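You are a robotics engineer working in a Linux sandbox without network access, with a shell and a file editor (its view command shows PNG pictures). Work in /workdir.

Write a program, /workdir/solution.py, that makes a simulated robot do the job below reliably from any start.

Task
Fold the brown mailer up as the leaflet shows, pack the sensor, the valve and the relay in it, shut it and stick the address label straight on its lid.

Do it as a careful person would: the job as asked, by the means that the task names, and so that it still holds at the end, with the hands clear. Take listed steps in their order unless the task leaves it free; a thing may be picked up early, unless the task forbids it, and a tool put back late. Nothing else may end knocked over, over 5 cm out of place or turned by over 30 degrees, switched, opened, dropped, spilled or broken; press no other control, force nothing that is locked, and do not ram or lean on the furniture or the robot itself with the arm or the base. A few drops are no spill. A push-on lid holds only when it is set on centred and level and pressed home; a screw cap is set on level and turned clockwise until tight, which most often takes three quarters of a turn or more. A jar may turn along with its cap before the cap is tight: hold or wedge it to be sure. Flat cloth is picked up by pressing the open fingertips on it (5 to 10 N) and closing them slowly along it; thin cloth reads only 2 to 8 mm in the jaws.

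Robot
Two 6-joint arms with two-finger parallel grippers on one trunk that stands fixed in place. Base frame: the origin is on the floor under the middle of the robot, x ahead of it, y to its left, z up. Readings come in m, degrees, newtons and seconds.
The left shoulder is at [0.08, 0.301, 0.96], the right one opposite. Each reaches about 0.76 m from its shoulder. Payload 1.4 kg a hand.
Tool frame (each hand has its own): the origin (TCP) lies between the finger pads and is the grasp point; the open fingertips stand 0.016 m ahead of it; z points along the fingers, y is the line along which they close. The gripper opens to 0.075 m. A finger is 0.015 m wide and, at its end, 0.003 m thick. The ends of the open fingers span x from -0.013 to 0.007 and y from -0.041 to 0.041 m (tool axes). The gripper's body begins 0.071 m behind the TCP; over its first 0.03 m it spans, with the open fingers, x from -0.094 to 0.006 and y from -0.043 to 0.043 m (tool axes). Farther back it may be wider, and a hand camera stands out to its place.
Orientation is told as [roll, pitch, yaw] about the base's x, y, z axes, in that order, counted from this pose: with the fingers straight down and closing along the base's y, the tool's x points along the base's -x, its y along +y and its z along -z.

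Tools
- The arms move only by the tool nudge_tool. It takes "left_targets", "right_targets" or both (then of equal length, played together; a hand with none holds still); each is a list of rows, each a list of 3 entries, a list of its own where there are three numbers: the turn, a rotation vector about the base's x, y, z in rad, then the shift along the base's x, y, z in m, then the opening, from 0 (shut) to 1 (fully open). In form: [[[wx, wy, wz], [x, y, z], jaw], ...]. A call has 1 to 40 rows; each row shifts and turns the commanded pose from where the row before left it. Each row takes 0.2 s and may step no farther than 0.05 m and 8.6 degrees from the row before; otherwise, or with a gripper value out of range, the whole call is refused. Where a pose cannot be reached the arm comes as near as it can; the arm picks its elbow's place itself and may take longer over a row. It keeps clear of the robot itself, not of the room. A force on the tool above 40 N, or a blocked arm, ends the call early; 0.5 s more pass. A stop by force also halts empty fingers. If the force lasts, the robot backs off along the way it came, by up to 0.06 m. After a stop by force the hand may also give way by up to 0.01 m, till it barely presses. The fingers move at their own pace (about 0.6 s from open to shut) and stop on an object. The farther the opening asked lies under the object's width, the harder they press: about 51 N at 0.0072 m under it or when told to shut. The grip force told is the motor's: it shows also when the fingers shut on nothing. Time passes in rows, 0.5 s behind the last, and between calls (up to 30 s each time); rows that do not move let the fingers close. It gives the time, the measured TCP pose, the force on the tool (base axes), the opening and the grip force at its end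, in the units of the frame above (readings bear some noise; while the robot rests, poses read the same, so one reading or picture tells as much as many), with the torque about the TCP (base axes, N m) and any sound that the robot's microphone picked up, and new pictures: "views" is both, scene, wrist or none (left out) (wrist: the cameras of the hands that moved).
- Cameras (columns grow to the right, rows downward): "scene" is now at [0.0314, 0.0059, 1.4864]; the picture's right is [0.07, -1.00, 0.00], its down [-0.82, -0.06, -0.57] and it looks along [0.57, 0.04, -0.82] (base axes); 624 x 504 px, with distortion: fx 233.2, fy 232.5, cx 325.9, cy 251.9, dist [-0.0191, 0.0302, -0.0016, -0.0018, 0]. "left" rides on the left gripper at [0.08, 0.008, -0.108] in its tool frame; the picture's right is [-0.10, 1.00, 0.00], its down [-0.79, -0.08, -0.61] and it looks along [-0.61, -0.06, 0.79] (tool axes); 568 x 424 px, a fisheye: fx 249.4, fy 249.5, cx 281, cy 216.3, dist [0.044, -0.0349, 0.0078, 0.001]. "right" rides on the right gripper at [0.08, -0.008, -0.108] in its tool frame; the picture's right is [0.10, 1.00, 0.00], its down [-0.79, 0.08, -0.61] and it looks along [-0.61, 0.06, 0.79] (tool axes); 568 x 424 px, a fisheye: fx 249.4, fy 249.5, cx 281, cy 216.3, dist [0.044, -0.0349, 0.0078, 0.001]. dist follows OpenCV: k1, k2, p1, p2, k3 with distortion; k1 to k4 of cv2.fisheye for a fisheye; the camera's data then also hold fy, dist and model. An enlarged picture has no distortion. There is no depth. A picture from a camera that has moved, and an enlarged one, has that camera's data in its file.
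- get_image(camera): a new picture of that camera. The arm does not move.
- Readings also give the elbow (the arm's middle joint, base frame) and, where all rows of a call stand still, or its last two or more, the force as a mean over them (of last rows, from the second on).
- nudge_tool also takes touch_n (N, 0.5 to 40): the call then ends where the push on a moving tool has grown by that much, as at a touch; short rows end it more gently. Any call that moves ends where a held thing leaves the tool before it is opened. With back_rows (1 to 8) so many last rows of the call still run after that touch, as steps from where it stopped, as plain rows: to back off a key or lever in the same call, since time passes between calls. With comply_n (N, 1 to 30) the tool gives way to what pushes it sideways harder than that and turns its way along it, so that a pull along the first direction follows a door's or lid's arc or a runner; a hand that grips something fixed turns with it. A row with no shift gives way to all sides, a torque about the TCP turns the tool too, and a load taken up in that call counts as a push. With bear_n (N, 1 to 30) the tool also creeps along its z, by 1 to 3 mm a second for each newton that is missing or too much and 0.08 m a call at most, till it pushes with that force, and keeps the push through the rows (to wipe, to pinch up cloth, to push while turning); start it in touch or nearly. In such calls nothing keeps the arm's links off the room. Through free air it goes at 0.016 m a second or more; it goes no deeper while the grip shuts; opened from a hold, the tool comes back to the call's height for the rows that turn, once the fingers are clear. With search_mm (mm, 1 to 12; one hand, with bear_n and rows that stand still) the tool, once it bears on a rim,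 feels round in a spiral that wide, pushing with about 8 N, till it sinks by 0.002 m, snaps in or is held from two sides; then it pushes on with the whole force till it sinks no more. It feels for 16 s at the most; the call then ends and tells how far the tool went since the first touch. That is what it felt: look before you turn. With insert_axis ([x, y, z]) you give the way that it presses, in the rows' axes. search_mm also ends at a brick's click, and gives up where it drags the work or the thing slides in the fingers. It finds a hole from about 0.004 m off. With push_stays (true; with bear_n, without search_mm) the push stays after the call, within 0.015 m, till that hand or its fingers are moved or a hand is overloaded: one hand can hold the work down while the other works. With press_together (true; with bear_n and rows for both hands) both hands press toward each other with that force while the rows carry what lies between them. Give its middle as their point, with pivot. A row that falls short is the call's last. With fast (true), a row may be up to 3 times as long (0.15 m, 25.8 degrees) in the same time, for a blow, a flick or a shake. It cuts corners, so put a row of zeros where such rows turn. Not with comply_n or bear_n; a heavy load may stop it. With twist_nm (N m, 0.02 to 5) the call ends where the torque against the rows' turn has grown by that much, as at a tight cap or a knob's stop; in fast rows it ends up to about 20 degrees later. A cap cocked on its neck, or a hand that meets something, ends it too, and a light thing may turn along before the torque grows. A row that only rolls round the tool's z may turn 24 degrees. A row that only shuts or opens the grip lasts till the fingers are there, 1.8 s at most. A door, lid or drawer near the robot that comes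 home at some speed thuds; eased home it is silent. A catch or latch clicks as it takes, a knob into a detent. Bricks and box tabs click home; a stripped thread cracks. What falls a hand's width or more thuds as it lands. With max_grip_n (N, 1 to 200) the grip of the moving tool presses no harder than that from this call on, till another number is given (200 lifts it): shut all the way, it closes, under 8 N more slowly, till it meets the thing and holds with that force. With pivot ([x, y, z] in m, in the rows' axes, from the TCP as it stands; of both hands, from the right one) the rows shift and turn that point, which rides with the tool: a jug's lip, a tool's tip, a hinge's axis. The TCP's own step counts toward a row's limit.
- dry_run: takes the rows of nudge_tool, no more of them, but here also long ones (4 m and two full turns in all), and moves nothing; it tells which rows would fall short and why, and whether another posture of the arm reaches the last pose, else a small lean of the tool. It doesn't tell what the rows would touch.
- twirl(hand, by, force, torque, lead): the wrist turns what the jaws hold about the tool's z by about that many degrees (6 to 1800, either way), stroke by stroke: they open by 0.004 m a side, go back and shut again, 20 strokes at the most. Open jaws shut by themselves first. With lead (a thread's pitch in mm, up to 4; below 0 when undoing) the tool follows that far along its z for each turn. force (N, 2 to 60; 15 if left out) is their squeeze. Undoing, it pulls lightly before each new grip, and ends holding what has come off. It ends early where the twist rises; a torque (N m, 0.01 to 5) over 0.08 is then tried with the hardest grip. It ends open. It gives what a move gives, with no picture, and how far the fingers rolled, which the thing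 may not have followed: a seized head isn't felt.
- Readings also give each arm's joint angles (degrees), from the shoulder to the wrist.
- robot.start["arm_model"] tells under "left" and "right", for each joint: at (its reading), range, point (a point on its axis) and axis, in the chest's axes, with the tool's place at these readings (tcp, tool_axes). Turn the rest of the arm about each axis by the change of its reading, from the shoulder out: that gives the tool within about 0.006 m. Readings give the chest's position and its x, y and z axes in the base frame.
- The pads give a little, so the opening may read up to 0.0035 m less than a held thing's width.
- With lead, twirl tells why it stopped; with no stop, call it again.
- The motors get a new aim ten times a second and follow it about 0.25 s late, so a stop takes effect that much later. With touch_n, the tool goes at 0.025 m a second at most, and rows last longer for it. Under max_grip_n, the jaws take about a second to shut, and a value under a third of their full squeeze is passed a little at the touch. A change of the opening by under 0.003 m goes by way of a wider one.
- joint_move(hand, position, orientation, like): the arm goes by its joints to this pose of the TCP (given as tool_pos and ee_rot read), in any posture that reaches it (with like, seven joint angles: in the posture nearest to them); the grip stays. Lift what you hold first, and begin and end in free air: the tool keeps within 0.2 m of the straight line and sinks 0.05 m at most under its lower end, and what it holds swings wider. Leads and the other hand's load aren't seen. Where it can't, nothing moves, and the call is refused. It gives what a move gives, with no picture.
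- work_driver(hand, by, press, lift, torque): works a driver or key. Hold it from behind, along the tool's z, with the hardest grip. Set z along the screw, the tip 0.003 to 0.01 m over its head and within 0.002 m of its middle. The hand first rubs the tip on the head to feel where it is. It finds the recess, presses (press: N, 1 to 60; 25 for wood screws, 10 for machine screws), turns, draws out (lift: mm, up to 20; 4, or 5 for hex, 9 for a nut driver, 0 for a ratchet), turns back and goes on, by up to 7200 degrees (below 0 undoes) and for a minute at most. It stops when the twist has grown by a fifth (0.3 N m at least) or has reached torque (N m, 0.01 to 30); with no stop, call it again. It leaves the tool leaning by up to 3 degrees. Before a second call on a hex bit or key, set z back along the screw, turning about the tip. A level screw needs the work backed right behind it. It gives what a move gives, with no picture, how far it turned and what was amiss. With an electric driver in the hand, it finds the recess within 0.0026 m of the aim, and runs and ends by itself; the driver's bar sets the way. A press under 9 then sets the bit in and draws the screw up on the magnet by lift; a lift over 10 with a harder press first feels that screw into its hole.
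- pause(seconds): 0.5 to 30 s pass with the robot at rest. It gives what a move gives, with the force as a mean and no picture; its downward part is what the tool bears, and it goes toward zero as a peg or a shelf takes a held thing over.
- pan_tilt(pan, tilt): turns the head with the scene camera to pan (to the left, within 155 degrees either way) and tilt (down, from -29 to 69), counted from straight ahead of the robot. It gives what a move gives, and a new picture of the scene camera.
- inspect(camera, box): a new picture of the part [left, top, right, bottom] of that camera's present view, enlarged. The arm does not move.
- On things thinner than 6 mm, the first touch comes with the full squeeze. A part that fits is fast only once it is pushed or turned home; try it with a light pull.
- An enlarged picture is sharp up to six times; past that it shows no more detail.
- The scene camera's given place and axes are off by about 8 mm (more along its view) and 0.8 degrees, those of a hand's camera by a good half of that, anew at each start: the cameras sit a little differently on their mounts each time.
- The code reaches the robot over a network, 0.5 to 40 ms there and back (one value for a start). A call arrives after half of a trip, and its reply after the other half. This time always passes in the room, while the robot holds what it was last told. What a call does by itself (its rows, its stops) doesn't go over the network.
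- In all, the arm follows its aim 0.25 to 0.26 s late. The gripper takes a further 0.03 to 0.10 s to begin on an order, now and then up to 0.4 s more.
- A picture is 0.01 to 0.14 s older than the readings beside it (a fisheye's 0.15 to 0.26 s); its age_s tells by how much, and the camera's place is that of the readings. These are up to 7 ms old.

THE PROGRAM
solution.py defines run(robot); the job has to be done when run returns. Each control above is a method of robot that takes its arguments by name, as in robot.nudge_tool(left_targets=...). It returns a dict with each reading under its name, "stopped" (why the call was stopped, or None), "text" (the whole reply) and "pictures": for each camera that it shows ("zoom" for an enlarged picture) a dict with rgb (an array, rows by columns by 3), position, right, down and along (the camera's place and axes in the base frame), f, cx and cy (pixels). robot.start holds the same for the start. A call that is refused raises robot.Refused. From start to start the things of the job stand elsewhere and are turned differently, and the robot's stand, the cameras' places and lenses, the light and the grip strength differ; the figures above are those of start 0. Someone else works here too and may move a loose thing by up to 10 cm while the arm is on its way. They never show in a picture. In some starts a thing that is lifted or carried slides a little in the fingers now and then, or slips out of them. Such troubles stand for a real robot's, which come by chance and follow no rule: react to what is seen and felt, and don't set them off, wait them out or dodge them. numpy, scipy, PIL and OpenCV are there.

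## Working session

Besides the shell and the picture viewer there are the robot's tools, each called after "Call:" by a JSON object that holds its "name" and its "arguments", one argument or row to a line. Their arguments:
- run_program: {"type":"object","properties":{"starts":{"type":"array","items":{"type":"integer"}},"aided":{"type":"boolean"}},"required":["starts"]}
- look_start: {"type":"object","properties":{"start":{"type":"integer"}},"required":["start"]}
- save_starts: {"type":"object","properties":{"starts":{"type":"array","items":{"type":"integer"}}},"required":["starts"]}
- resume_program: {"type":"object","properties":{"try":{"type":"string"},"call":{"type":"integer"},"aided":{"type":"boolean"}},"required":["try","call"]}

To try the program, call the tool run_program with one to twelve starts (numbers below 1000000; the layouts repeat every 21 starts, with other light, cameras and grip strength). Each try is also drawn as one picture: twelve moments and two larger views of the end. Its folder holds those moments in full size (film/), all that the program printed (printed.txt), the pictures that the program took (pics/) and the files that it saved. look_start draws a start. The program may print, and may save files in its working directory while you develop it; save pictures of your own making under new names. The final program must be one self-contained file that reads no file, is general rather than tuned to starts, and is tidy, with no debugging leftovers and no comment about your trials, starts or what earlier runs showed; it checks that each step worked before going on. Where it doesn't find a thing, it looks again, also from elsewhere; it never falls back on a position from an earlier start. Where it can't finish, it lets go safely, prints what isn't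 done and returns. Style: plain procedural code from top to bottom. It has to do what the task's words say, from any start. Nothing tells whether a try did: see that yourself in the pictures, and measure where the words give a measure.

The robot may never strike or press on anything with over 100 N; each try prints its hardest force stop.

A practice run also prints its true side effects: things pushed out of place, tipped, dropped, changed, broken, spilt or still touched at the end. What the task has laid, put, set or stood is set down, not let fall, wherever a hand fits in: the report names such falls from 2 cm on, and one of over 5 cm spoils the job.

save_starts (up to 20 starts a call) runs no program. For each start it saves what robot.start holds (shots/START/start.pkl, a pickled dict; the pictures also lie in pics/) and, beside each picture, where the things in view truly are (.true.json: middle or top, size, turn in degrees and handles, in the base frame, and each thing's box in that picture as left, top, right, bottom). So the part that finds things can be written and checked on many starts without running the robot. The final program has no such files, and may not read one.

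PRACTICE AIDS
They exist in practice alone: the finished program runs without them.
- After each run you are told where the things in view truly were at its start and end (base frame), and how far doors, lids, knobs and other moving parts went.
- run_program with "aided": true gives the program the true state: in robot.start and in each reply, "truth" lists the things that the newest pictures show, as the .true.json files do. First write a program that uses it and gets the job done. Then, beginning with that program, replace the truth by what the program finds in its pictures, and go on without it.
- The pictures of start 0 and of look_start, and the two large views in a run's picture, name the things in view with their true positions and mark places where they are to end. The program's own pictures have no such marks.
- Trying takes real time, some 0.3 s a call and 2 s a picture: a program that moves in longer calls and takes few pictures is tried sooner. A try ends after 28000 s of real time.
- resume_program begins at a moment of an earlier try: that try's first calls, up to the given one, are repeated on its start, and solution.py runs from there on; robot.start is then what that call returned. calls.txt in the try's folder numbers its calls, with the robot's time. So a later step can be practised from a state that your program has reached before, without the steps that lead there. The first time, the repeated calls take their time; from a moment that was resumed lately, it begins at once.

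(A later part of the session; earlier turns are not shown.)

```bash
cd /workdir; cat src/a_base.py src/b_model.py
```

```text
import re

import numpy as np
import cv2
from scipy.optimize import least_squares
from scipy.spatial.transform import Rotation

# Lengths are in mm, angles in degrees, forces in N. A pose is a 4 x 4 matrix.

TABLE = 740.0
SIDE = {'left': 1, 'right': -1}
S = {}


# ---------------------------------------------------------------- geometry

def sin(a):
    return np.sin(np.radians(a))


def cos(a):
    return np.cos(np.radians(a))


def unit(v):
    v = np.asarray(v, float)
    return v / (np.linalg.norm(v, axis=-1, keepdims=True) + 1e-12)


def shift(*p):
    T = np.eye(4)
    T[:3, 3] = np.ravel(p)
    return T


def turn(axis, angle, about=(0, 0, 0)):
    """The pose that turns by angle round the axis through a point."""
    T = np.eye(4)
    T[:3, :3] = cv2.Rodrigues(unit(axis) * np.radians(angle))[0]
    T[:3, 3] = about - T[:3, :3] @ about
    return T


def twist(v):
    """The pose made of a shift v[:3] and a rotation vector v[3:]."""
    return shift(v[:3]) @ turn(v[3:], np.linalg.norm(v[3:]))


def rotvec(T):
    return np.degrees(Rotation.from_matrix(T[:3, :3]).as_rotvec())


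def inv(T):
    return np.linalg.inv(T)


def at(T, p):
    return np.asarray(p, float) @ T[:3, :3].T + T[:3, 3]


def flat_pose(x, y, yaw, z=TABLE):
    return shift(x, y, z) @ turn(Z, yaw)


def heading(T):
    return np.degrees(np.arctan2(T[1, 0], T[0, 0]))


def wrap(a, period=360):
    return (a + period / 2) % period - period / 2


X, Y, Z = np.eye(3)
DOWN = np.diag([-1.0, 1, -1, 1])


# ---------------------------------------------------------------- the arms' joints

def chain(h, q):
    """A point on each joint's axis, the axes, and the tool's pose."""
    s = SIDE[h]
    base = shift(60, 300 * s, 960) @ turn(Z, -s * q[0])
    upper = base @ shift(20, 0, 0) @ turn(Y, q[1])
    fore = upper @ shift(0, 0, 264) @ turn(Y, q[2] - 90)
    wrist = fore @ shift(245, 0, 60) @ turn(Y, q[3] - 90)
    hand = wrist @ shift(0, 0, -74) @ turn(X, s * (q[4] - 90)) @ turn(Z, s * q[5]) @ DOWN
    points = np.array([T[:3, 3] for T in (base, upper, fore, wrist, hand, hand)])
    axes = np.array([-s * Z, base[:3, 1], base[:3, 1], base[:3, 1], s * wrist[:3, 0], -s * hand[:3, 2]])
    return points, axes, hand @ shift(44, 0, 166.3)


def forward(h, q):
    return chain(h, q)[2]


def joints_for(h, T):
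    s = SIDE[h]
    w = at(T, [-44, 0, -166.3]) - [60, 300 * s, 960]
    yaw = np.degrees(np.arctan2(w[1], w[0]))
    pitch, roll, spin = Rotation.from_matrix((turn(Z, -yaw) @ T @ DOWN)[:3, :3]).as_euler('YXZ', degrees=True)
    v = np.array([np.hypot(w[0], w[1]) - 20 + 74 * sin(pitch), w[2] + 74 * cos(pitch)])
    fore = np.hypot(245, 60)
    bend = np.degrees(np.arccos(np.clip((v @ v - 264 ** 2 - fore ** 2) / (2 * 264 * fore), -1, 1)))
    q2 = np.degrees(np.arctan2(v[0], v[1]) - np.arctan2(fore * sin(bend), 264 + fore * cos(bend)))
    q3 = bend + np.degrees(np.arctan2(60, 245))
    return np.array([-s * yaw, q2, q3, pitch + 180 - q2 - q3, s * roll + 90, s * spin])


def read_pose(h, reply):
    T = shift(1000 * np.array(reply[h + '_tool_pos']))
    T[:3, :3] = Rotation.from_euler('xyz', reply[h + '_ee_rot'], degrees=True).as_matrix()
    return T @ DOWN


# ---------------------------------------------------------------- the mailer
# Its own axes: the origin is under the middle of the floor, x runs along the front wall, y toward the lid.

CARD = 3.0


def mirrored(half):
    return half + [(-x, y) for x, y in half[::-1]]


def make_panels():
    """For each panel: its parent, a point of its crease, the crease's direction, and its outline in the flat blank."""
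    notch = [(11 * cos(a), -124 + 11 * sin(a)) for a in (0, 25, 50, 75)]
    ear = [(90, 62.5), (141, 62.5), (144, 66), (144, 107), (120, 120.5), (90, 120.5)]
    wing = [(82.7, 126), (95, 128), (108, 136), (123, 153), (138, 176), (138, 214.5), (82.7, 233)]
    panels = {
        'floor': (None, (0, 0), X, mirrored([(93, -59), (93, 59)])),
        'front': ('floor', (0, -59), -X, mirrored([(90, -59), (90, -124)] + notch)),
        'back': ('floor', (0, 59), X, mirrored([(90, 59), (90, 124)])),
        'lid': ('back', (0, 124), X, mirrored([(82.7, 124), (82.7, 239)])),
        'tuck': ('lid', (0, 239), X, mirrored([(77.5, 239), (77.5, 281), (72, 294), (60, 299)]))}
    for s, n in ((-1, 'L'), (1, 'R')):
        for name, parent, x, outline in (
                ('front ear', 'front', 90, [(x, -y) for x, y in ear]),
                ('back ear', 'back', 90, ear),
                ('wing', 'lid', 82.7, wing),
                ('outer', 'floor', 93, [(93, -59), (99, -60.5), (158.5, -60.5), (158.5, 60.5), (99, 60.5), (93, 59)]),
                ('top', 'outer' + n, 158.5, [(158.5, -56.5), (165, -56.5), (165, 56.5), (158.5, 56.5)]),
                ('inner', 'top' + n, 165, [(165, -56.5), (227.7, -53.7), (227.7, -43), (230.5, -43), (230.5, -20),
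                                          (227.7, -20), (227.7, 20), (230.5, 20), (230.5, 43), (227.7, 43),
                                          (227.7, 53.7), (165, 56.5)])):
            panels[name + n] = (parent, (s * x, 0), -s * Y, [(s * x, y) for x, y in outline])
    return panels


PANELS = make_panels()


def panel_poses(folds):
    """Where the folds take each panel of the flat blank."""
    poses = {None: np.eye(4)}
    for name, (parent, point, axis, _) in PANELS.items():
        poses[name] = poses[parent] @ turn(axis, folds.get(name, 0), np.array([*point, CARD / 2]))
    return poses


def make_rims():
    """Points along the outline of both faces of each panel, with the outline's direction."""
    rims = {}
    for name, (_, _, _, outline) in PANELS.items():
        corners = np.array(outline, float)
        points, ways = [], []
        for a, b in zip(corners, np.roll(corners, -1, 0)):
            n = int(np.linalg.norm(b - a) / 4) + 1
            points += [a + (b - a) * k / n for k in range(n)]
            ways += [unit(b - a) * (k > 0) for k in range(n)]
        rims[name] = (np.array([[(*p, z) for p in points] for z in (0, CARD)]), np.array([(*w, 0) for w in ways]))
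    return rims


def make_lines():
    """The dark lines on the inner face (creases, cuts and slots): their panel, the folds that spoil them, and points."""
    lines = [('floor', ['front'], (-85, -59), (85, -59)), ('floor', ['back'], (-85, 59), (85, 59)),
             ('back', ['lid'], (-78, 124), (78, 124)), ('lid', ['tuck'], (-73, 239), (73, 239))]
    for s, n in ((-1, 'L'), (1, 'R')):
        lines.append(('lid', ['wing' + n], (82.7 * s, 132), (82.7 * s, 228)))
        for t, wall in ((-1, 'front'), (1, 'back')):
            lines += [('floor', ['outer' + n], (86.7 * s, 22 * t), (86.7 * s, 41 * t)),
                      (wall, [wall + ' ear' + n], (90 * s, 67 * t), (90 * s, 117 * t)),
                      ('floor', [wall, wall + ' ear' + n, 'outer' + n], (100 * s, 61.5 * t), (138 * s, 61.5 * t))]
    return [(panel, spoil, np.linspace((*a, CARD), (*b, CARD), int(np.hypot(*np.subtract(a, b)) / 4)))
            for panel, spoil, a, b in lines]


def make_flat():
    """The flat blank as a picture of panel numbers, 1 mm a pixel, with its origin at (250, 150)."""
    flat = np.zeros((470, 500), np.float32)
    for i, (_, _, _, outline) in enumerate(PANELS.values()):
        cv2.fillPoly(flat, [np.round(np.add(outline, (250, 150))).astype(np.int32)], i + 1)
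    return flat


RIMS, LINES, FLAT = make_rims(), make_lines(), make_flat()


def hidden(points, eye, poses):
    """Which points a panel hides from the eye; all in the mailer's axes."""
    covered = np.zeros(len(points), bool)
    for i, name in enumerate(PANELS):
        T = shift(0, 0, -CARD / 2) @ inv(poses[name])
        p, e = at(T, points), at(T, eye)
        crossing = p + (e - p) * (p[:, 2:] / (p[:, 2:] - e[2] + 1e-9))
        u, v = np.clip(crossing[:, :2] + (250, 150), 0, (499, 469)).round().astype(int).T
        covered |= (p[:, 2] * e[2] < 0) & (abs(p[:, 2]) > 2.5) & (FLAT[v, u] == i + 1)
    return covered
```

```bash
cd /workdir; cat src/d_move.py
```

```text
# ---------------------------------------------------------------- moving the arms

LOW = np.array([-148, -88, 15, -88, 2, -118.0])
HIGH = np.array([173, 118, 175, 88, 178, 118.0])
STIFFNESS = np.radians([80, 80, 80, 10, 10, 10]) * 1000  # N mm a degree
FRICTION = np.array([0.35, 1.15, 0.9, 0.85, 0.65, 0.62])  # degrees by which a joint trails its command
TIP = np.array([0, 0, 16.0])
OPEN = 75.0


class Failed(Exception):
    """A step did not work."""


def call(name, **arguments):
    reply = getattr(S['robot'], name)(**arguments)
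    if 'left_tool_pos' in reply:
        S['reply'] = reply
    return reply


def begin(robot):
    S.update(robot=robot, reply=robot.start, box=np.eye(4), folds={}, scene=np.eye(4))
    for h in SIDE:
        T = read_pose(h, robot.start)
        S[h] = dict(command=T, q=joints_for(h, T), lead=np.zeros(6), offsets=np.zeros(6), local=np.zeros(6),
                    trim=np.zeros(6), jaw=OPEN, way=way(T), mount=MOUNT[h])


def read_joints(h):
    return joints_for(h, read_pose(h, S['reply']))


def tool_pose(h):
    """Where the hand truly is."""
    return twist_at(forward(h, read_joints(h) + S[h]['offsets']), S[h]['local'])


def twist_at(T, v):
    """A tool pose shifted by v[:3] and turned by v[3:] about its tip, in base axes."""
    return shift(v[:3]) @ turn(v[3:], np.linalg.norm(v[3:]), at(T, TIP)) @ T


def gap(h):
    return 1000 * S['reply'][h + '_finger_gap']


def way(pose, point=TIP, force=(0, 0, 0), jaw=None, free=False):
    """A pose to pass, with the force that the tool's point is to push with; a free one is reached joint by joint."""
    return dict(pose=pose, point=np.array(point, float), force=np.array(force, float), jaw=jaw, free=free)


def aim(place, fingers, closing, point=TIP, force=(0, 0, 0), frame=None, **more):
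    """The way that puts a point of the tool at a place; everything is given in the mailer's axes or another frame."""
    frame = S['box'] if frame is None else frame
    z = unit(fingers)
    y = unit(closing - z * (z @ closing))
    T = np.eye(4)
    T[:3, :3] = np.column_stack([np.cross(y, z), y, z])
    return way(frame @ shift(place) @ T @ shift(-np.array(point)), point, frame[:3, :3] @ force, **more)


def shifted(w, by=(0, 0, 0), force=None, frame=None, **more):
    """The same way, moved along the mailer's axes or with another force."""
    R = (S['box'] if frame is None else frame)[:3, :3]
    return {**w, 'pose': shift(R @ by) @ w['pose'], 'force': w['force'] if force is None else R @ force,
            'jaw': None, 'free': False, **more}


def margin(h, pose):
    """By how many degrees the joints stay inside their ranges."""
    q = joints_for(h, pose) - S[h]['offsets']
    return min((q - LOW).min(), (HIGH - q).min(), q[2] - 20)


def between(h, a, b, step):
    """The ways of single rows from a to b."""
    start, end = at(a['pose'], b['point']), at(b['pose'], b['point'])
    spin = rotvec(b['pose'] @ inv(a['pose']))
    qa, qb = joints_for(h, a['pose']), joints_for(h, b['pose'])
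    angle = np.linalg.norm(qb - qa) if b['free'] else np.linalg.norm(spin)
    n = int(max(np.linalg.norm(end - start) / step, angle / min(7.5, 0.6 * step),
                np.linalg.norm(b['force'] - a['force']) / 2.5)) + 1
    ways = []
    for t in np.arange(1, n + 1) / n:
        pose = (forward(h, qa + t * (qb - qa)) if b['free'] else
                shift(t * (end - start)) @ turn(spin, t * np.linalg.norm(spin), start) @ a['pose'])
        ways.append({**b, 'pose': pose, 'force': a['force'] + t * (b['force'] - a['force'])})
    return ways


def command_for(h, w):
    """The command that brings the soft, rubbing joints to a way."""
    arm = S[h]
    q = joints_for(h, twist_at(w['pose'], arm['trim'] - arm['local'])) - arm['offsets']
    arm['lead'] = np.clip(arm['lead'] + 8 * (q - arm['q']), -FRICTION, FRICTION)
    arm['q'], arm['way'] = q, w
    points, axes, T = chain(h, q)
    load = np.cross(axes, at(T, w['point']) - points) @ w['force'] / STIFFNESS
    return forward(h, np.clip(q + arm['lead'] + load, LOW + 0.5, HIGH - 0.5))


def move(step=30, rest=0, options=None, **ways):
    """Takes one or both hands along their ways, by about step mm a row; two hands keep in time way by way."""
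    goals = []
    for i in range(max(map(len, ways.values()))):
        paths = {h: between(h, S[h]['way'], w[i], step) if i < len(w) else [S[h]['way']] for h, w in ways.items()}
        n = max(map(len, paths.values()))
        for k in range(n):
            goals.append({})
            for h, path in paths.items():
                w = path[-(-(k + 1) * len(path) // n) - 1]
                S[h]['jaw'] = S[h]['jaw'] if w['jaw'] is None else w['jaw']
                goals[-1][h] = command_for(h, w), S[h]['jaw']
    return play(goals + goals[-1:] * rest, options or {})


def play(goals, options):
    """Sends the hands through commanded poses and openings, and returns all that the robot said."""
    said = ''
    while goals:
        rows, reached = {h: [] for h in goals[0]}, []
        command = {h: S[h]['command'] for h in rows}
        for i, goal in enumerate(goals):
            steps = {h: np.r_[(T - command[h])[:3, 3], rotvec(T @ inv(command[h]))] for h, (T, _) in goal.items()}
            parts = int(max(max(np.linalg.norm(v[:3]) / 49, np.linalg.norm(v[3:]) / 8.5) for v in steps.values())) + 1
            if len(reached) + parts > 40:
                break
            for _ in range(parts):
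                for h, v in steps.items():
                    rows[h].append([list(np.radians(v[3:] / parts)), list(v[:3] / parts / 1000), goal[h][1] / OPEN])
                    command[h] = shift(v[:3] / parts) @ turn(v[3:], np.linalg.norm(v[3:]) / parts, command[h][:3, 3]) @ command[h]
                reached.append((i, dict(command)))
        reply = call('nudge_tool', **{h + '_targets': r for h, r in rows.items()}, **options)
        said += reply['text']
        cut = re.search(r'(?:stopped in|as the arm can:) row (\d+)', reply['text'])
        done, command = reached[int(cut[1]) - 1 if cut else -1]
        for h in rows:
            S[h]['command'] = read_pose(h, reply) if reply['stopped'] else command[h]
        if reply['stopped'] and 'held thing left' not in reply['stopped'] or 'out of reach' in reply['text']:
            raise Failed('a move ended short: ' + (reply['stopped'] or re.search('out of reach.*', reply['text'])[0]))
        goals = goals[done + 1:]
    return said


def miss(h):
    """How far the tool's point is from its way, in the mailer's axes."""
    w = S[h]['way']
    return S['box'][:3, :3].T @ (at(tool_pose(h), w['point']) - at(w['pose'], w['point']))


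def where(h, point=None):
    """The place of a point of the tool in the mailer's axes."""
    return at(inv(S['box']) @ tool_pose(h), S[h]['way']['point'] if point is None else point)


def settle(h, axes=(1, 1, 1), close=0.8, tries=3):
    """Corrects the command till the hand is on its way along the given axes of the mailer."""
    for _ in range(tries):
        off = S['box'][:3, :3] @ (miss(h) * axes)
        tilt = rotvec(tool_pose(h) @ inv(S[h]['way']['pose']))
        if np.linalg.norm(off) < close:
            return
        S[h]['trim'] = np.clip(S[h]['trim'] - 0.7 * np.r_[off, tilt], -25, 25)
        move(**{h: [S[h]['way']]})


def travel(**ways):
    """Takes hands through free air."""
    for h in ways:
        S[h]['trim'] = np.zeros(6)
    move(step=45, **{h: [{**w, 'free': True} for w in path] for h, path in ways.items()})


def parked(h):
    return way(shift(270, 400 * SIDE[h], 960) @ DOWN, jaw=OPEN)
```

```bash
cd /workdir; cat src/f_fold.py; cat dev/e22.py; cat dev/dbg.py; cat dev/mk.sh
```

```text
# ---------------------------------------------------------------- creasing the flat blank

OTHER = {'left': 'right', 'right': 'left'}
LETTER = {'left': 'L', 'right': 'R'}


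def park():
    travel(**{h: [parked(h)] for h in SIDE})


def lift(height=70, **jaws):
    """Takes the load off the named hands, sets their jaws, and raises them."""
    ways = {h: shifted(S[h]['way'], force=np.zeros(3)) for h in jaws}
    move(**{h: [w] + [{**w, 'jaw': jaws[h]}] * (3 if abs(jaws[h] - S[h]['jaw']) > 3 else 0) + [shifted(w, height * Z)]
            for h, w in ways.items()})


def slide(goal):
    """Drags the blank toward a pose with the shut fingers of both hands, turning it by 60 degrees at the most."""
    start = S['box'] @ shift(0, 35, 0)
    path = (goal @ shift(0, 35, 0) - start)[:3, 3]
    spin = np.clip(wrap(heading(goal) - heading(start)), -60, 60)

    def pressing(h, t, down, drag=0):
        s = SIDE[h]
        places = [start[:3, 3] + u * path + at(turn(Z, (u - 0.5) * spin), [0, 100 * s, CARD + 1]) for u in (t, t + 0.01)]
        radial = (places[0] - [60, 300 * s, 0]) * [1, 1, 0]
        fingers = unit(radial) * np.clip((np.linalg.norm(radial) - 380) / 250, 0, 0.7) - Z
        return aim(places[0], fingers, at(turn(Z, (t - 0.5) * spin), Y), frame=np.eye(4), jaw=0,
                   force=down * (drag * unit(places[1] - places[0]) - Z))

    travel(**{h: [shifted(pressing(h, 0, 0), 90 * Z, jaw=0), shifted(pressing(h, 0, 0), 20 * Z)] for h in SIDE})
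    move(step=8, **{h: [pressing(h, 0, 0), pressing(h, 0, 7)] for h in SIDE})
    move(step=15, rest=1, **{h: [pressing(h, t, 7, 0.55) for t in np.linspace(0, 1, 6)] for h in SIDE})
    lift(left=0, right=0)
    S['box'] = shift(path) @ start @ turn(Z, spin) @ shift(0, -35, 0)
    park()
    look(moved=25, half=330)


def crease(h, hinge, out, closing, length, force, slant):
    """A flap that hand h folds: a point of its hinge, the way to its free edge, the force that it takes there,
    and how the fingers slant along the hinge."""
    return dict(h=h, hinge=np.array([*hinge, CARD / 2]), out=out, closing=closing, length=length, force=force, slant=slant)


def on_flap(c, angle, inset=0, push=0, turning=0, drop=0, lean=4.5, jaw=OPEN):
    """The way that puts the outer finger's pad under a flap at an angle, pushing toward its hinge and round it."""
    out = c['out']
    along, normal = out * cos(angle) + Z * sin(angle), Z * cos(angle) - out * sin(angle)
    place = c['hinge'] + (c['length'] - inset) * along - CARD / 2 * normal - drop * Z
    slant = c['slant'] * (1 + 0.75 * np.clip((angle - 10) / 50, 0, 1))
    sign = out @ c['closing']
    return aim(place, -out * sin(lean) - Z * cos(lean) + slant, sign * (out * cos(lean) - Z * sin(lean)),
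               [5 * slant.any(), sign * jaw / 2, 16], turning * normal - push * along, jaw=jaw)


def pin(h, x, y, lean, ahead=0):
    """The way of shut fingers that hold the card down."""
    return aim([x, y, CARD + 1], [SIDE[h] * sin(lean), ahead, -cos(lean)], -X, force=-17 * Z, jaw=0)


def idle(w, up=0, **more):
    """The same way without its force, and higher."""
    return shifted(w, up * Z, np.zeros(3), **more)


def pinned(h, hold, ways, step=8):
    """Moves hand h, while the other one holds the card down and leans against its push."""
    leaning = [{**hold, 'force': hold['force'] + w['force'] * [-0.7, -0.7, 0]} for w in ways]
    return move(step=step, **{h: ways, OTHER[h]: leaning})


def set_down(h, w, hold, jaw=0, height=80):
    """Brings hand h close over its way w, and the other one to its hold, which it comes to with that opening."""
    g = OTHER[h]
    travel(**{h: [idle(w, height, jaw=w['jaw']), idle(w, 25)], g: [idle(hold, height, jaw=jaw), idle(hold, 30)]})
    before = S['box']
    look(h)
    w, hold = ({**v, 'pose': S['box'] @ inv(before) @ v['pose']} for v in (w, hold))
    move(step=6, **{h: [idle(w, 8)], g: [idle(hold)] + [idle(hold, jaw=0)] * (3 if jaw else 0) + [hold]})
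    settle(h, close=1.2)
    return hold


def catch_edge(c, hold, top, push):
    """Lifts a flat flap by the friction of one pad on its edge, far enough for it to stay off the table."""
    h, force = c['h'], c['force']
    for attempt in range(4):
        start = on_flap(c, 0, -6)
        pinned(h, hold, [start, shifted(start, force=-5 * Z), on_flap(c, 0, -6, 1, -3), on_flap(c, 0, 0, 3, -3),
                         on_flap(c, 0, 0, push, -5)], 4)
        debug('in', miss(h))
        rise = np.degrees(np.array([0, 4.5, 14, 28]) / c['length'])
        for angle, share in zip(rise, (-0.55, 0.17, 0.45, 0.72)):
            pinned(h, hold, [on_flap(c, angle, 0, push, share * force)], 5)
        pinned(h, hold, [on_flap(c, (rise[-1] + top) / 2, 0, push, force), on_flap(c, top, 0, push, force)], 7)
        caught = -miss(h) @ c['out'] < 22
        debug('catch', caught, miss(h))
        pinned(h, hold, [on_flap(c, top), on_flap(c, 0.7 * top, -6), on_flap(c, 0.3 * top, -10)], 12)
        if caught:
            return
    raise Failed('the edge of a flap slips off the finger')


def swept(c, angle, effort=1, jaw=24):
    """The way of the finger that takes a flap round: under its edge at first, then on its outer face."""
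    t = np.clip((angle - 45) / 40, 0, 1)
    drop = min(12, c['length'] * sin(min(angle, 90)) - 1.5) * (1 - t)
    return on_flap(c, angle, 13 * t, effort * (3.5 - 2.8 * t), effort * c['force'] * (1 + 0.15 * t), drop, 18,
                   OPEN + t * (jaw - OPEN))


def sweep(c, rest, top):
    """The ways that take a flap from where it rests to an angle."""
    under = swept(c, rest, 0)
    ways = [shifted(under, 10 * c['out'], jaw=under['jaw']), shifted(under, force=-2.5 * c['out'])]
    ways += [swept(c, a) for a in np.linspace(rest + 12, min(top, 168), int((top - rest) / 13))]
    return ways + [on_flap(c, 178, 13, 0, 10, 0, 18, 24)] * (top == 180)


def let_go(c, top, bottom):
    return [swept(c, a, 0) for a in range(top, bottom - 1, -15)]


def crease_back_ear(h):
    s = SIDE[h]
    ear = crease(h, (-90 * s, 85), -s * X, -X, 54, 2.6, 0 * Y)
    hold = set_down(h, on_flap(ear, 0, -6), pin(OTHER[h], 40 * s, 85, 10, 0.3))
    catch_edge(ear, hold, 45, 7)
    peek('caught', c=(0, 60, 20))
    pinned(h, hold, sweep(ear, 12, 180), 9)
    pinned(h, hold, let_go(ear, 160, 70), 14)
    lift(**{h: S[h]['jaw'], OTHER[h]: 0})
    S['folds']['back ear' + LETTER[h]] = 90


def wall_frame(wall, angle):
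    """The mailer's axes, turned along with the front or the back wall."""
    t = 1 if wall == 'back' else -1
    return S['box'] @ turn(t * X, angle, np.array([0, 59 * t, CARD / 2]))


def start_front_crease():
    """Pins the front wall and tilts the rest of the blank up by an ear: the wall then stays off the table."""
    grasp, hold = aim([-90, 85, 25], -Z, -X), pin('right', 35, -73, 12)
    travel(left=[idle(grasp, 70, jaw=40)], right=[idle(hold, 90, jaw=0), idle(hold, 20)])
    move(step=10, left=[grasp], right=[idle(hold), hold])
    move(rest=2, left=[{**grasp, 'jaw': 0}])
    debug('pinch', gap('left'), miss('left'))

    def tilted(angle, force):
        T = wall_frame('front', -angle) @ inv(S['box'])
        return {**grasp, 'pose': T @ grasp['pose'], 'force': T[:3, 2] * force}

    move(step=12, left=[tilted(a, min(3.2, a / 4)) for a in (12, 24, 38)])
    debug('tilted', miss('left'))
    move(step=15, left=[tilted(24, 0), tilted(12, 0), tilted(6, 0), tilted(0, -1)],
         right=[shifted(hold, force=-8 * Z), idle(hold), idle(hold, 10), idle(hold, 25)])
    lift(left=40, right=0)
    S['folds']['front'] = 12


def crease_front():
    wall = crease('left', (-38, -59), -Y, Y, 65, 4.5, 0.4 * X)
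    rest = S['folds']['front']
    hold = set_down('left', sweep(wall, rest, 90)[0], pin('right', 15, -18, 50))
    pinned('left', hold, sweep(wall, rest, 90) + let_go(wall, 80, 35))
    far = pin('right', 22, 30, 50)
    move(step=10, right=[idle(hold), idle(hold, 15), idle(far, 15), idle(far), far])
    pinned('left', far, sweep(wall, 40, 180))
    debug('178', miss('left'))
    pinned('left', far, let_go(wall, 165, 60), 12)
    lift(left=S['left']['jaw'], right=0)
    S['folds'].update({'front': 86, 'front earL': -39, 'front earR': -39})


def crease_front_ear(h):
    """Pushes a front ear round till it lies on the wall, which the other hand holds."""
    s = SIDE[h]

    def behind(angle, force):
        along, normal = -s * X * cos(angle) + Y * sin(angle), s * X * sin(angle) + Y * cos(angle)
        return aim([-90 * s, -60, 38] + 40 * along - 7 * normal, [0.3 * s, 0.02, -1] + 0.3 * normal, -X, force=force * normal, jaw=0)

    rest = int(S['folds']['front ear' + LETTER[h]])
    hold = aim([55 * s, -61, 40], [-0.45 * s, 0, -1], -s * Y, force=-12 * Z, jaw=0)
    hold = set_down(h, behind(rest - 30, 0), hold, jaw=40)
    pinned(h, hold, [behind(rest - 30, 0), behind(rest, 1)] + [behind(a, 3) for a in range(rest + 20, 165, 15)] + [behind(175, 6)], 9)
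    debug('ear', miss(h)); peek('ear flat')
    pinned(h, hold, [behind(a, 0) for a in range(160, 59, -20)], 14)
    lift(**{h: 0, OTHER[h]: 30})
    S['folds']['front ear' + LETTER[h]] = 90


# ---------------------------------------------------------------- rolling the side walls

def rolling(h, angle, effort=1):
    """The way of the finger that takes a side flap up (to 90) and its inner wall over and down (to 270).

    The other finger comes down behind the outer wall.
    """
    out = -SIDE[h] * X

    def toward(a):
        return out * cos(a) + Z * sin(a)

    rise, over = min(angle, 90), max(angle - 90, 0)
    place = (93 * out + CARD / 2 * Z + 65.5 * toward(rise) + 6.5 * toward(rise + over / 2) + 44 * toward(angle)
             - np.interp(angle, [18, 35, 55], [14, 8, 2.5]) * toward(angle + 90) + 22 * Y)
    lean = np.interp(angle, [55, 90, 150, 180, 225, 255], [50, 32, 30, 22, 8, 0])
    jaw = np.interp(angle, [85, 135, 180, 200, 225, 250, 270], [0, 60, 58, 50, 40, 24, 12])
    force = (np.interp(angle, [85, 105, 200, 240], [2, 4.5, 4.5, 2]) * toward(angle + 90)
             - np.interp(angle, [30, 90, 130, 170], [0.5, 2, 1, 0]) * toward(angle))
    force = force if angle < 190 else force * Z
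    return aim(place, -out * sin(lean) - Z * cos(lean) + np.interp(angle, [20, 70], [0.4, 0.9]) * Y,
               SIDE[h] * (out * cos(lean) - Z * sin(lean)),
               [0, -SIDE[h] * (jaw / 2 + np.interp(angle, [150, 210], [2.5, 0])), 16], effort * force, jaw=jaw)


def crease_side(h):
    """Gets a pad under a side flap while the other hand lifts the mailer by its front wall, and creases the flap.

    Returns the way of that other hand, which still holds the wall.
    """
    s, g = SIDE[h], OTHER[h]

    def under(angle, force):
        along, normal = -s * X * cos(angle) + Z * sin(angle), s * X * sin(angle) + Z * cos(angle)
        lean = np.interp(angle, [40, 90], [50, 30])
        return aim([-93 * s, -15, 0] + 131 * along, [s * sin(lean), np.interp(angle, [15, 60], [0.15, 0.5]), -cos(lean)], -X,
                   [0, s * OPEN / 2, -8], force * (normal - 0.25 * along), jaw=OPEN)

    beside = shifted(under(14, 0), -40 * s * X, jaw=OPEN)
    hold = set_down(h, beside, aim([38 * s, -61, 38], [-0.45 * s, 0, -1], -s * Y, force=-2 * Z, jaw=0), jaw=36)
    move(step=14, **{h: [beside, under(14, 0)], g: [idle(hold, 56)] * 2})
    hold = shifted(hold, force=-14 * Z)
    move(step=10, **{h: [under(14, 0.5), under(14, 1.2), under(14, 1.4)], g: [idle(hold, 25), idle(hold), hold]})
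    debug('down')
    pinned(h, hold, [under(a, 2) for a in range(22, 93, 10)], 12)
    debug('up', miss(h)); peek('up')
    pinned(h, hold, [under(a, 0) for a in (80, 60, 45, 30)] + [shifted(under(30, 0), [-75 * s, 0, 20])], 20)
    S['folds']['outer' + LETTER[h]] = 42
    return hold


def on_back_ear(h, angle, lean, force=(0, 0, 0)):
    """The way that pinches a back ear while its wall stands at an angle."""
    place = at(inv(S['box']) @ wall_frame('back', angle), [-90 * SIDE[h], 95, 27])
    return aim(place, [0, sin(lean), -cos(lean)], -X, force=force, jaw=0)


def raise_back(h):
    """Stands the back wall up by its ear, in several goes, and returns the way that holds it so."""
    g = OTHER[h]
    hold = pin(g, 35 * SIDE[h], -12, 12, 0.5)
    rest = S['folds'].get('back', 0)
    travel(**{h: [idle(on_back_ear(h, rest, 12), 80, jaw=36)], g: [idle(hold, 150, jaw=0), idle(hold, 40)]})
    move(step=12, **{g: [idle(hold), shifted(hold, force=-9 * Z)]})
    for _ in range(8):
        lean = next(a for a in range(-2, 40, 2) if margin(h, idle(on_back_ear(h, rest, a), 15)['pose']) > 3)
        grasp = on_back_ear(h, rest, lean)
        move(step=14, **{h: [idle(grasp, 12, jaw=36), idle(grasp)]})
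        settle(h, close=2, tries=2)
        move(rest=2, **{h: [grasp]})
        spin = min(56 - lean, 87 - rest)
        ways = [on_back_ear(h, rest + a, lean + a, -6 * Z) for a in np.linspace(0, spin, 6)]
        move(step=11, **{h: ways})
        rep(h, 'raised')
        S['folds']['back'] = rest + spin
        look(moved=4, unsure={'back': 5})
        lean += spin
        if lean + 87 - S['folds']['back'] < 58:
            break
        move(step=15, **{h: [idle(w) for w in ways[-2:1:-1]] + [idle(ways[2], jaw=36)] * 2})
        rest = 0.56 * S['folds']['back'] - 11
    lift(140, **{g: 0})
    travel(**{g: [parked(g)]})
    for _ in range(4):
        lean += 87 - S['folds']['back']
        S['folds']['back'] = 87
        held = on_back_ear(h, 87, lean, -10 * Z)
        move(step=8, **{h: [held]})
        look(moved=4, unsure={'back': 4})
        if abs(S['folds']['back'] - 87) < 2:
            return held
    raise Failed('the back wall does not stand up')


def roll_side(h, hold):
    """Stands a creased side flap up, turns its inner wall over and down, and squeezes it till the tabs click."""
    beside = shifted(rolling(h, 28, 0), -35 * SIDE[h] * X, jaw=0)
    travel(**{h: [shifted(beside, [-20 * SIDE[h], 0, 90], jaw=0), beside]})
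    pinned(h, hold, [rolling(h, 28, 0)] + [rolling(h, a, np.clip((a - 40) / 45, 0.1, 1)) for a in range(36, 91, 9)], 12)
    debug('up', miss(h)); peek('up')
    pinned(h, hold, [rolling(h, a) for a in range(105, 181, 15)], 10)
    debug('level', miss(h)); peek('level')
    pinned(h, hold, [rolling(h, a) for a in range(195, 241, 15)], 8)
    debug('down', miss(h), gap(h)); peek('down')
    pinned(h, hold, [rolling(h, a) for a in (250, 260, 270)], 6)
    debug('270', miss(h), gap(h)); peek('270')
    for jaw, force in ((12, 10), (12, 20), (9, 20), (0, 20)):
        said = pinned(h, hold, [shifted(rolling(h, 270), -8 * Z, -force * Z, jaw=jaw)] * 2, 6)
        rep(h, 'click' in said); peek('shut')
    lift(90, **{h: 36})
    lift(90, **{OTHER[h]: 36})
    S['folds'].update({name + LETTER[h]: 90 for name in ('outer', 'top', 'inner')})
SUR=dict(pose=(0.395,0.0,-83),angles={'front wall':86,'left back ear':90,'right back ear':90,'left front ear':90,'right front ear':90,'left outer wall':42})
def run(robot):
    if STATE: restore(robot); hold=S['right']['way']
    else: begin(robot); look(); park(); hold=raise_back('right')
    roll_side('left',hold); park(); look(moved=10,unsure={'back':5}); checkpoint('one')
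def overlay(pic,T,folds,up=1):
    im=cv2.resize(pic['rgb'],None,fx=up,fy=up,interpolation=cv2.INTER_CUBIC); im=np.clip(im*(225/np.percentile(im,95)),0,255).astype('u1').copy(); poses=panel_poses(folds)
    for name,(rim,_) in RIMS.items():
        p=project(pic,at(T@poses[name],rim.mean(0))); cv2.polylines(im,[(np.clip((p+.5)*up-.5,-3000,3000)*8).astype('i4')],True,(255,0,255),1,cv2.LINE_AA,3)
    for p in match(pic,T,folds,3)[2]: cv2.circle(im,tuple(((p+.5)*up).astype(int)),1,(0,255,0),-1)
    return im
def sheet(I,cols=3,w=None,out='/workdir/scratch/m.png'):
    w=w or I[0].shape[1]; h=int(w*I[0].shape[0]/I[0].shape[1]); I=[cv2.resize(i,(w,h),interpolation=cv2.INTER_AREA) for i in I]; I+=[I[0]*0]*(-len(I)%cols)
    cv2.imwrite(out,np.vstack([np.hstack(I[i:i+cols]) for i in range(0,len(I),cols)])[...,::-1])
import pickle,zlib,base64,traceback,time
np.set_printoptions(precision=1,suppress=True,linewidth=200)
D=dict(n=0,k=0,truth={})
_call=call
def call(name,**kw):
    r=_call(name,**kw); D['n']+=1
    if not D.get('sur') and not D.get('replay'):
        with open('log.pkl','ab') as f: pickle.dump((name,{**r,'pictures':{k:{**p,'rgb':cv2.imencode('.png',p['rgb'])[1]} for k,p in (r.get('pictures') or {}).items()}}),f)
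    if r.get('truth'): D['truth']={t['name'].replace('brown mailer ',''):t for t in r['truth']}; D['tn']=D['n']
    ex=[l for l in r.get('text','').split('\n') if l and name=='nudge_tool' and not l.startswith(('left_','right_','time','chest','head','left joint','right joint'))]
    if ex: print('  !',D['n'],ex)
    return r
_ov=overlay
def debug(*a,overlay=None):
    print('[%d]'%D['n'],*a,end='')
    if overlay and 'rgb' in overlay[0]:
        cv2.imwrite('o%03d.jpg'%D['n'],_ov(*overlay)[...,::-1])
        pickle.dump(({k:v for k,v in overlay[0].items() if k not in('brown','pale','warm','valid','red')},*overlay[1:]),open('o%03d.pkl'%D['n'],'wb'))
    print(' '+truths() if D.get('tn')==D['n'] else '')
def truths():
    T=D['truth']; o=' '.join('%s=%.0f'%(k.replace('left ','L').replace('right ','R').replace(' wall','').replace(' ',''),v['now']) for k,v in T.items() if abs(v.get('now',0))>0.7)
    if 'brown mailer' in T: t=T['brown mailer']; o+=' box%s y%.0f t%d'%(at(inv(S['box']),np.array(t['centre'])*1000).round(0),wrap(t['yaw']-heading(S['box'])),t['tilt'])
    return '| '+o
def rep(h,tag=''):
    print('[%d]'%D['n'],tag,h[0],'at',where(h),'miss',miss(h),'rot',S['box'][:3,:3].T@rotvec(tool_pose(h)@inv(S[h]['way']['pose'])),'F',S['box'][:3,:3].T@S['reply'][h+'_contact_force'],'gap %.1f grip %.0f'%(gap(h),S['reply'][h+'_gripper_force']))
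def peek(tag='',cam='scene',c=(0,0,30),half=170):
    if D.get('sur'): call('inspect')
    elif cam=='scene': p=enlarged(at(S['box'],c),half)
    else: p=picture(cam)
    debug(tag)
    if not D.get('sur') and not D.get('replay'): cv2.imwrite('o%03d.jpg'%D['n'],np.clip(p['rgb'][...,::-1]*(225/np.percentile(p['rgb'],95)),0,255).astype("u1"))
def checkpoint(name):
    st={k:v for k,v in S.items() if k not in('robot','reply','view')}; st['view']={k:(v if k!='rgb' else np.zeros(v.shape,'u1')) for k,v in S['view'].items() if k not in('brown','pale','warm','valid','red')}
    st['reply']={k:v for k,v in S['reply'].items() if k not in('pictures','truth')}
    open('ck_%s.txt'%name,'w').write(base64.b64encode(zlib.compress(pickle.dumps(st))).decode()); print('CHECKPOINT',name,'call',D['n'],'t',S['reply']['time'])
    open('ck_%s.n'%name,'w').write(str(D['n']))
def restore(robot):
    S.update(pickle.loads(zlib.decompress(base64.b64decode(STATE)))); S['robot']=robot; D['n']=STATE_N
#!/bin/bash
# mk.sh prog.py [run folder, checkpoint]
cd /workdir; cat src/[a-y]_*.py dev/dbg.py $1 > solution.py
if [ -n "$2" ]; then echo "STATE='$(cat runs/$2/ck_$3.txt)'; STATE_N=$(cat runs/$2/ck_$3.n)" >> solution.py; echo call $(cat runs/$2/ck_$3.n); else echo "STATE=None" >> solution.py; fi
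python3 -m py_compile solution.py
```

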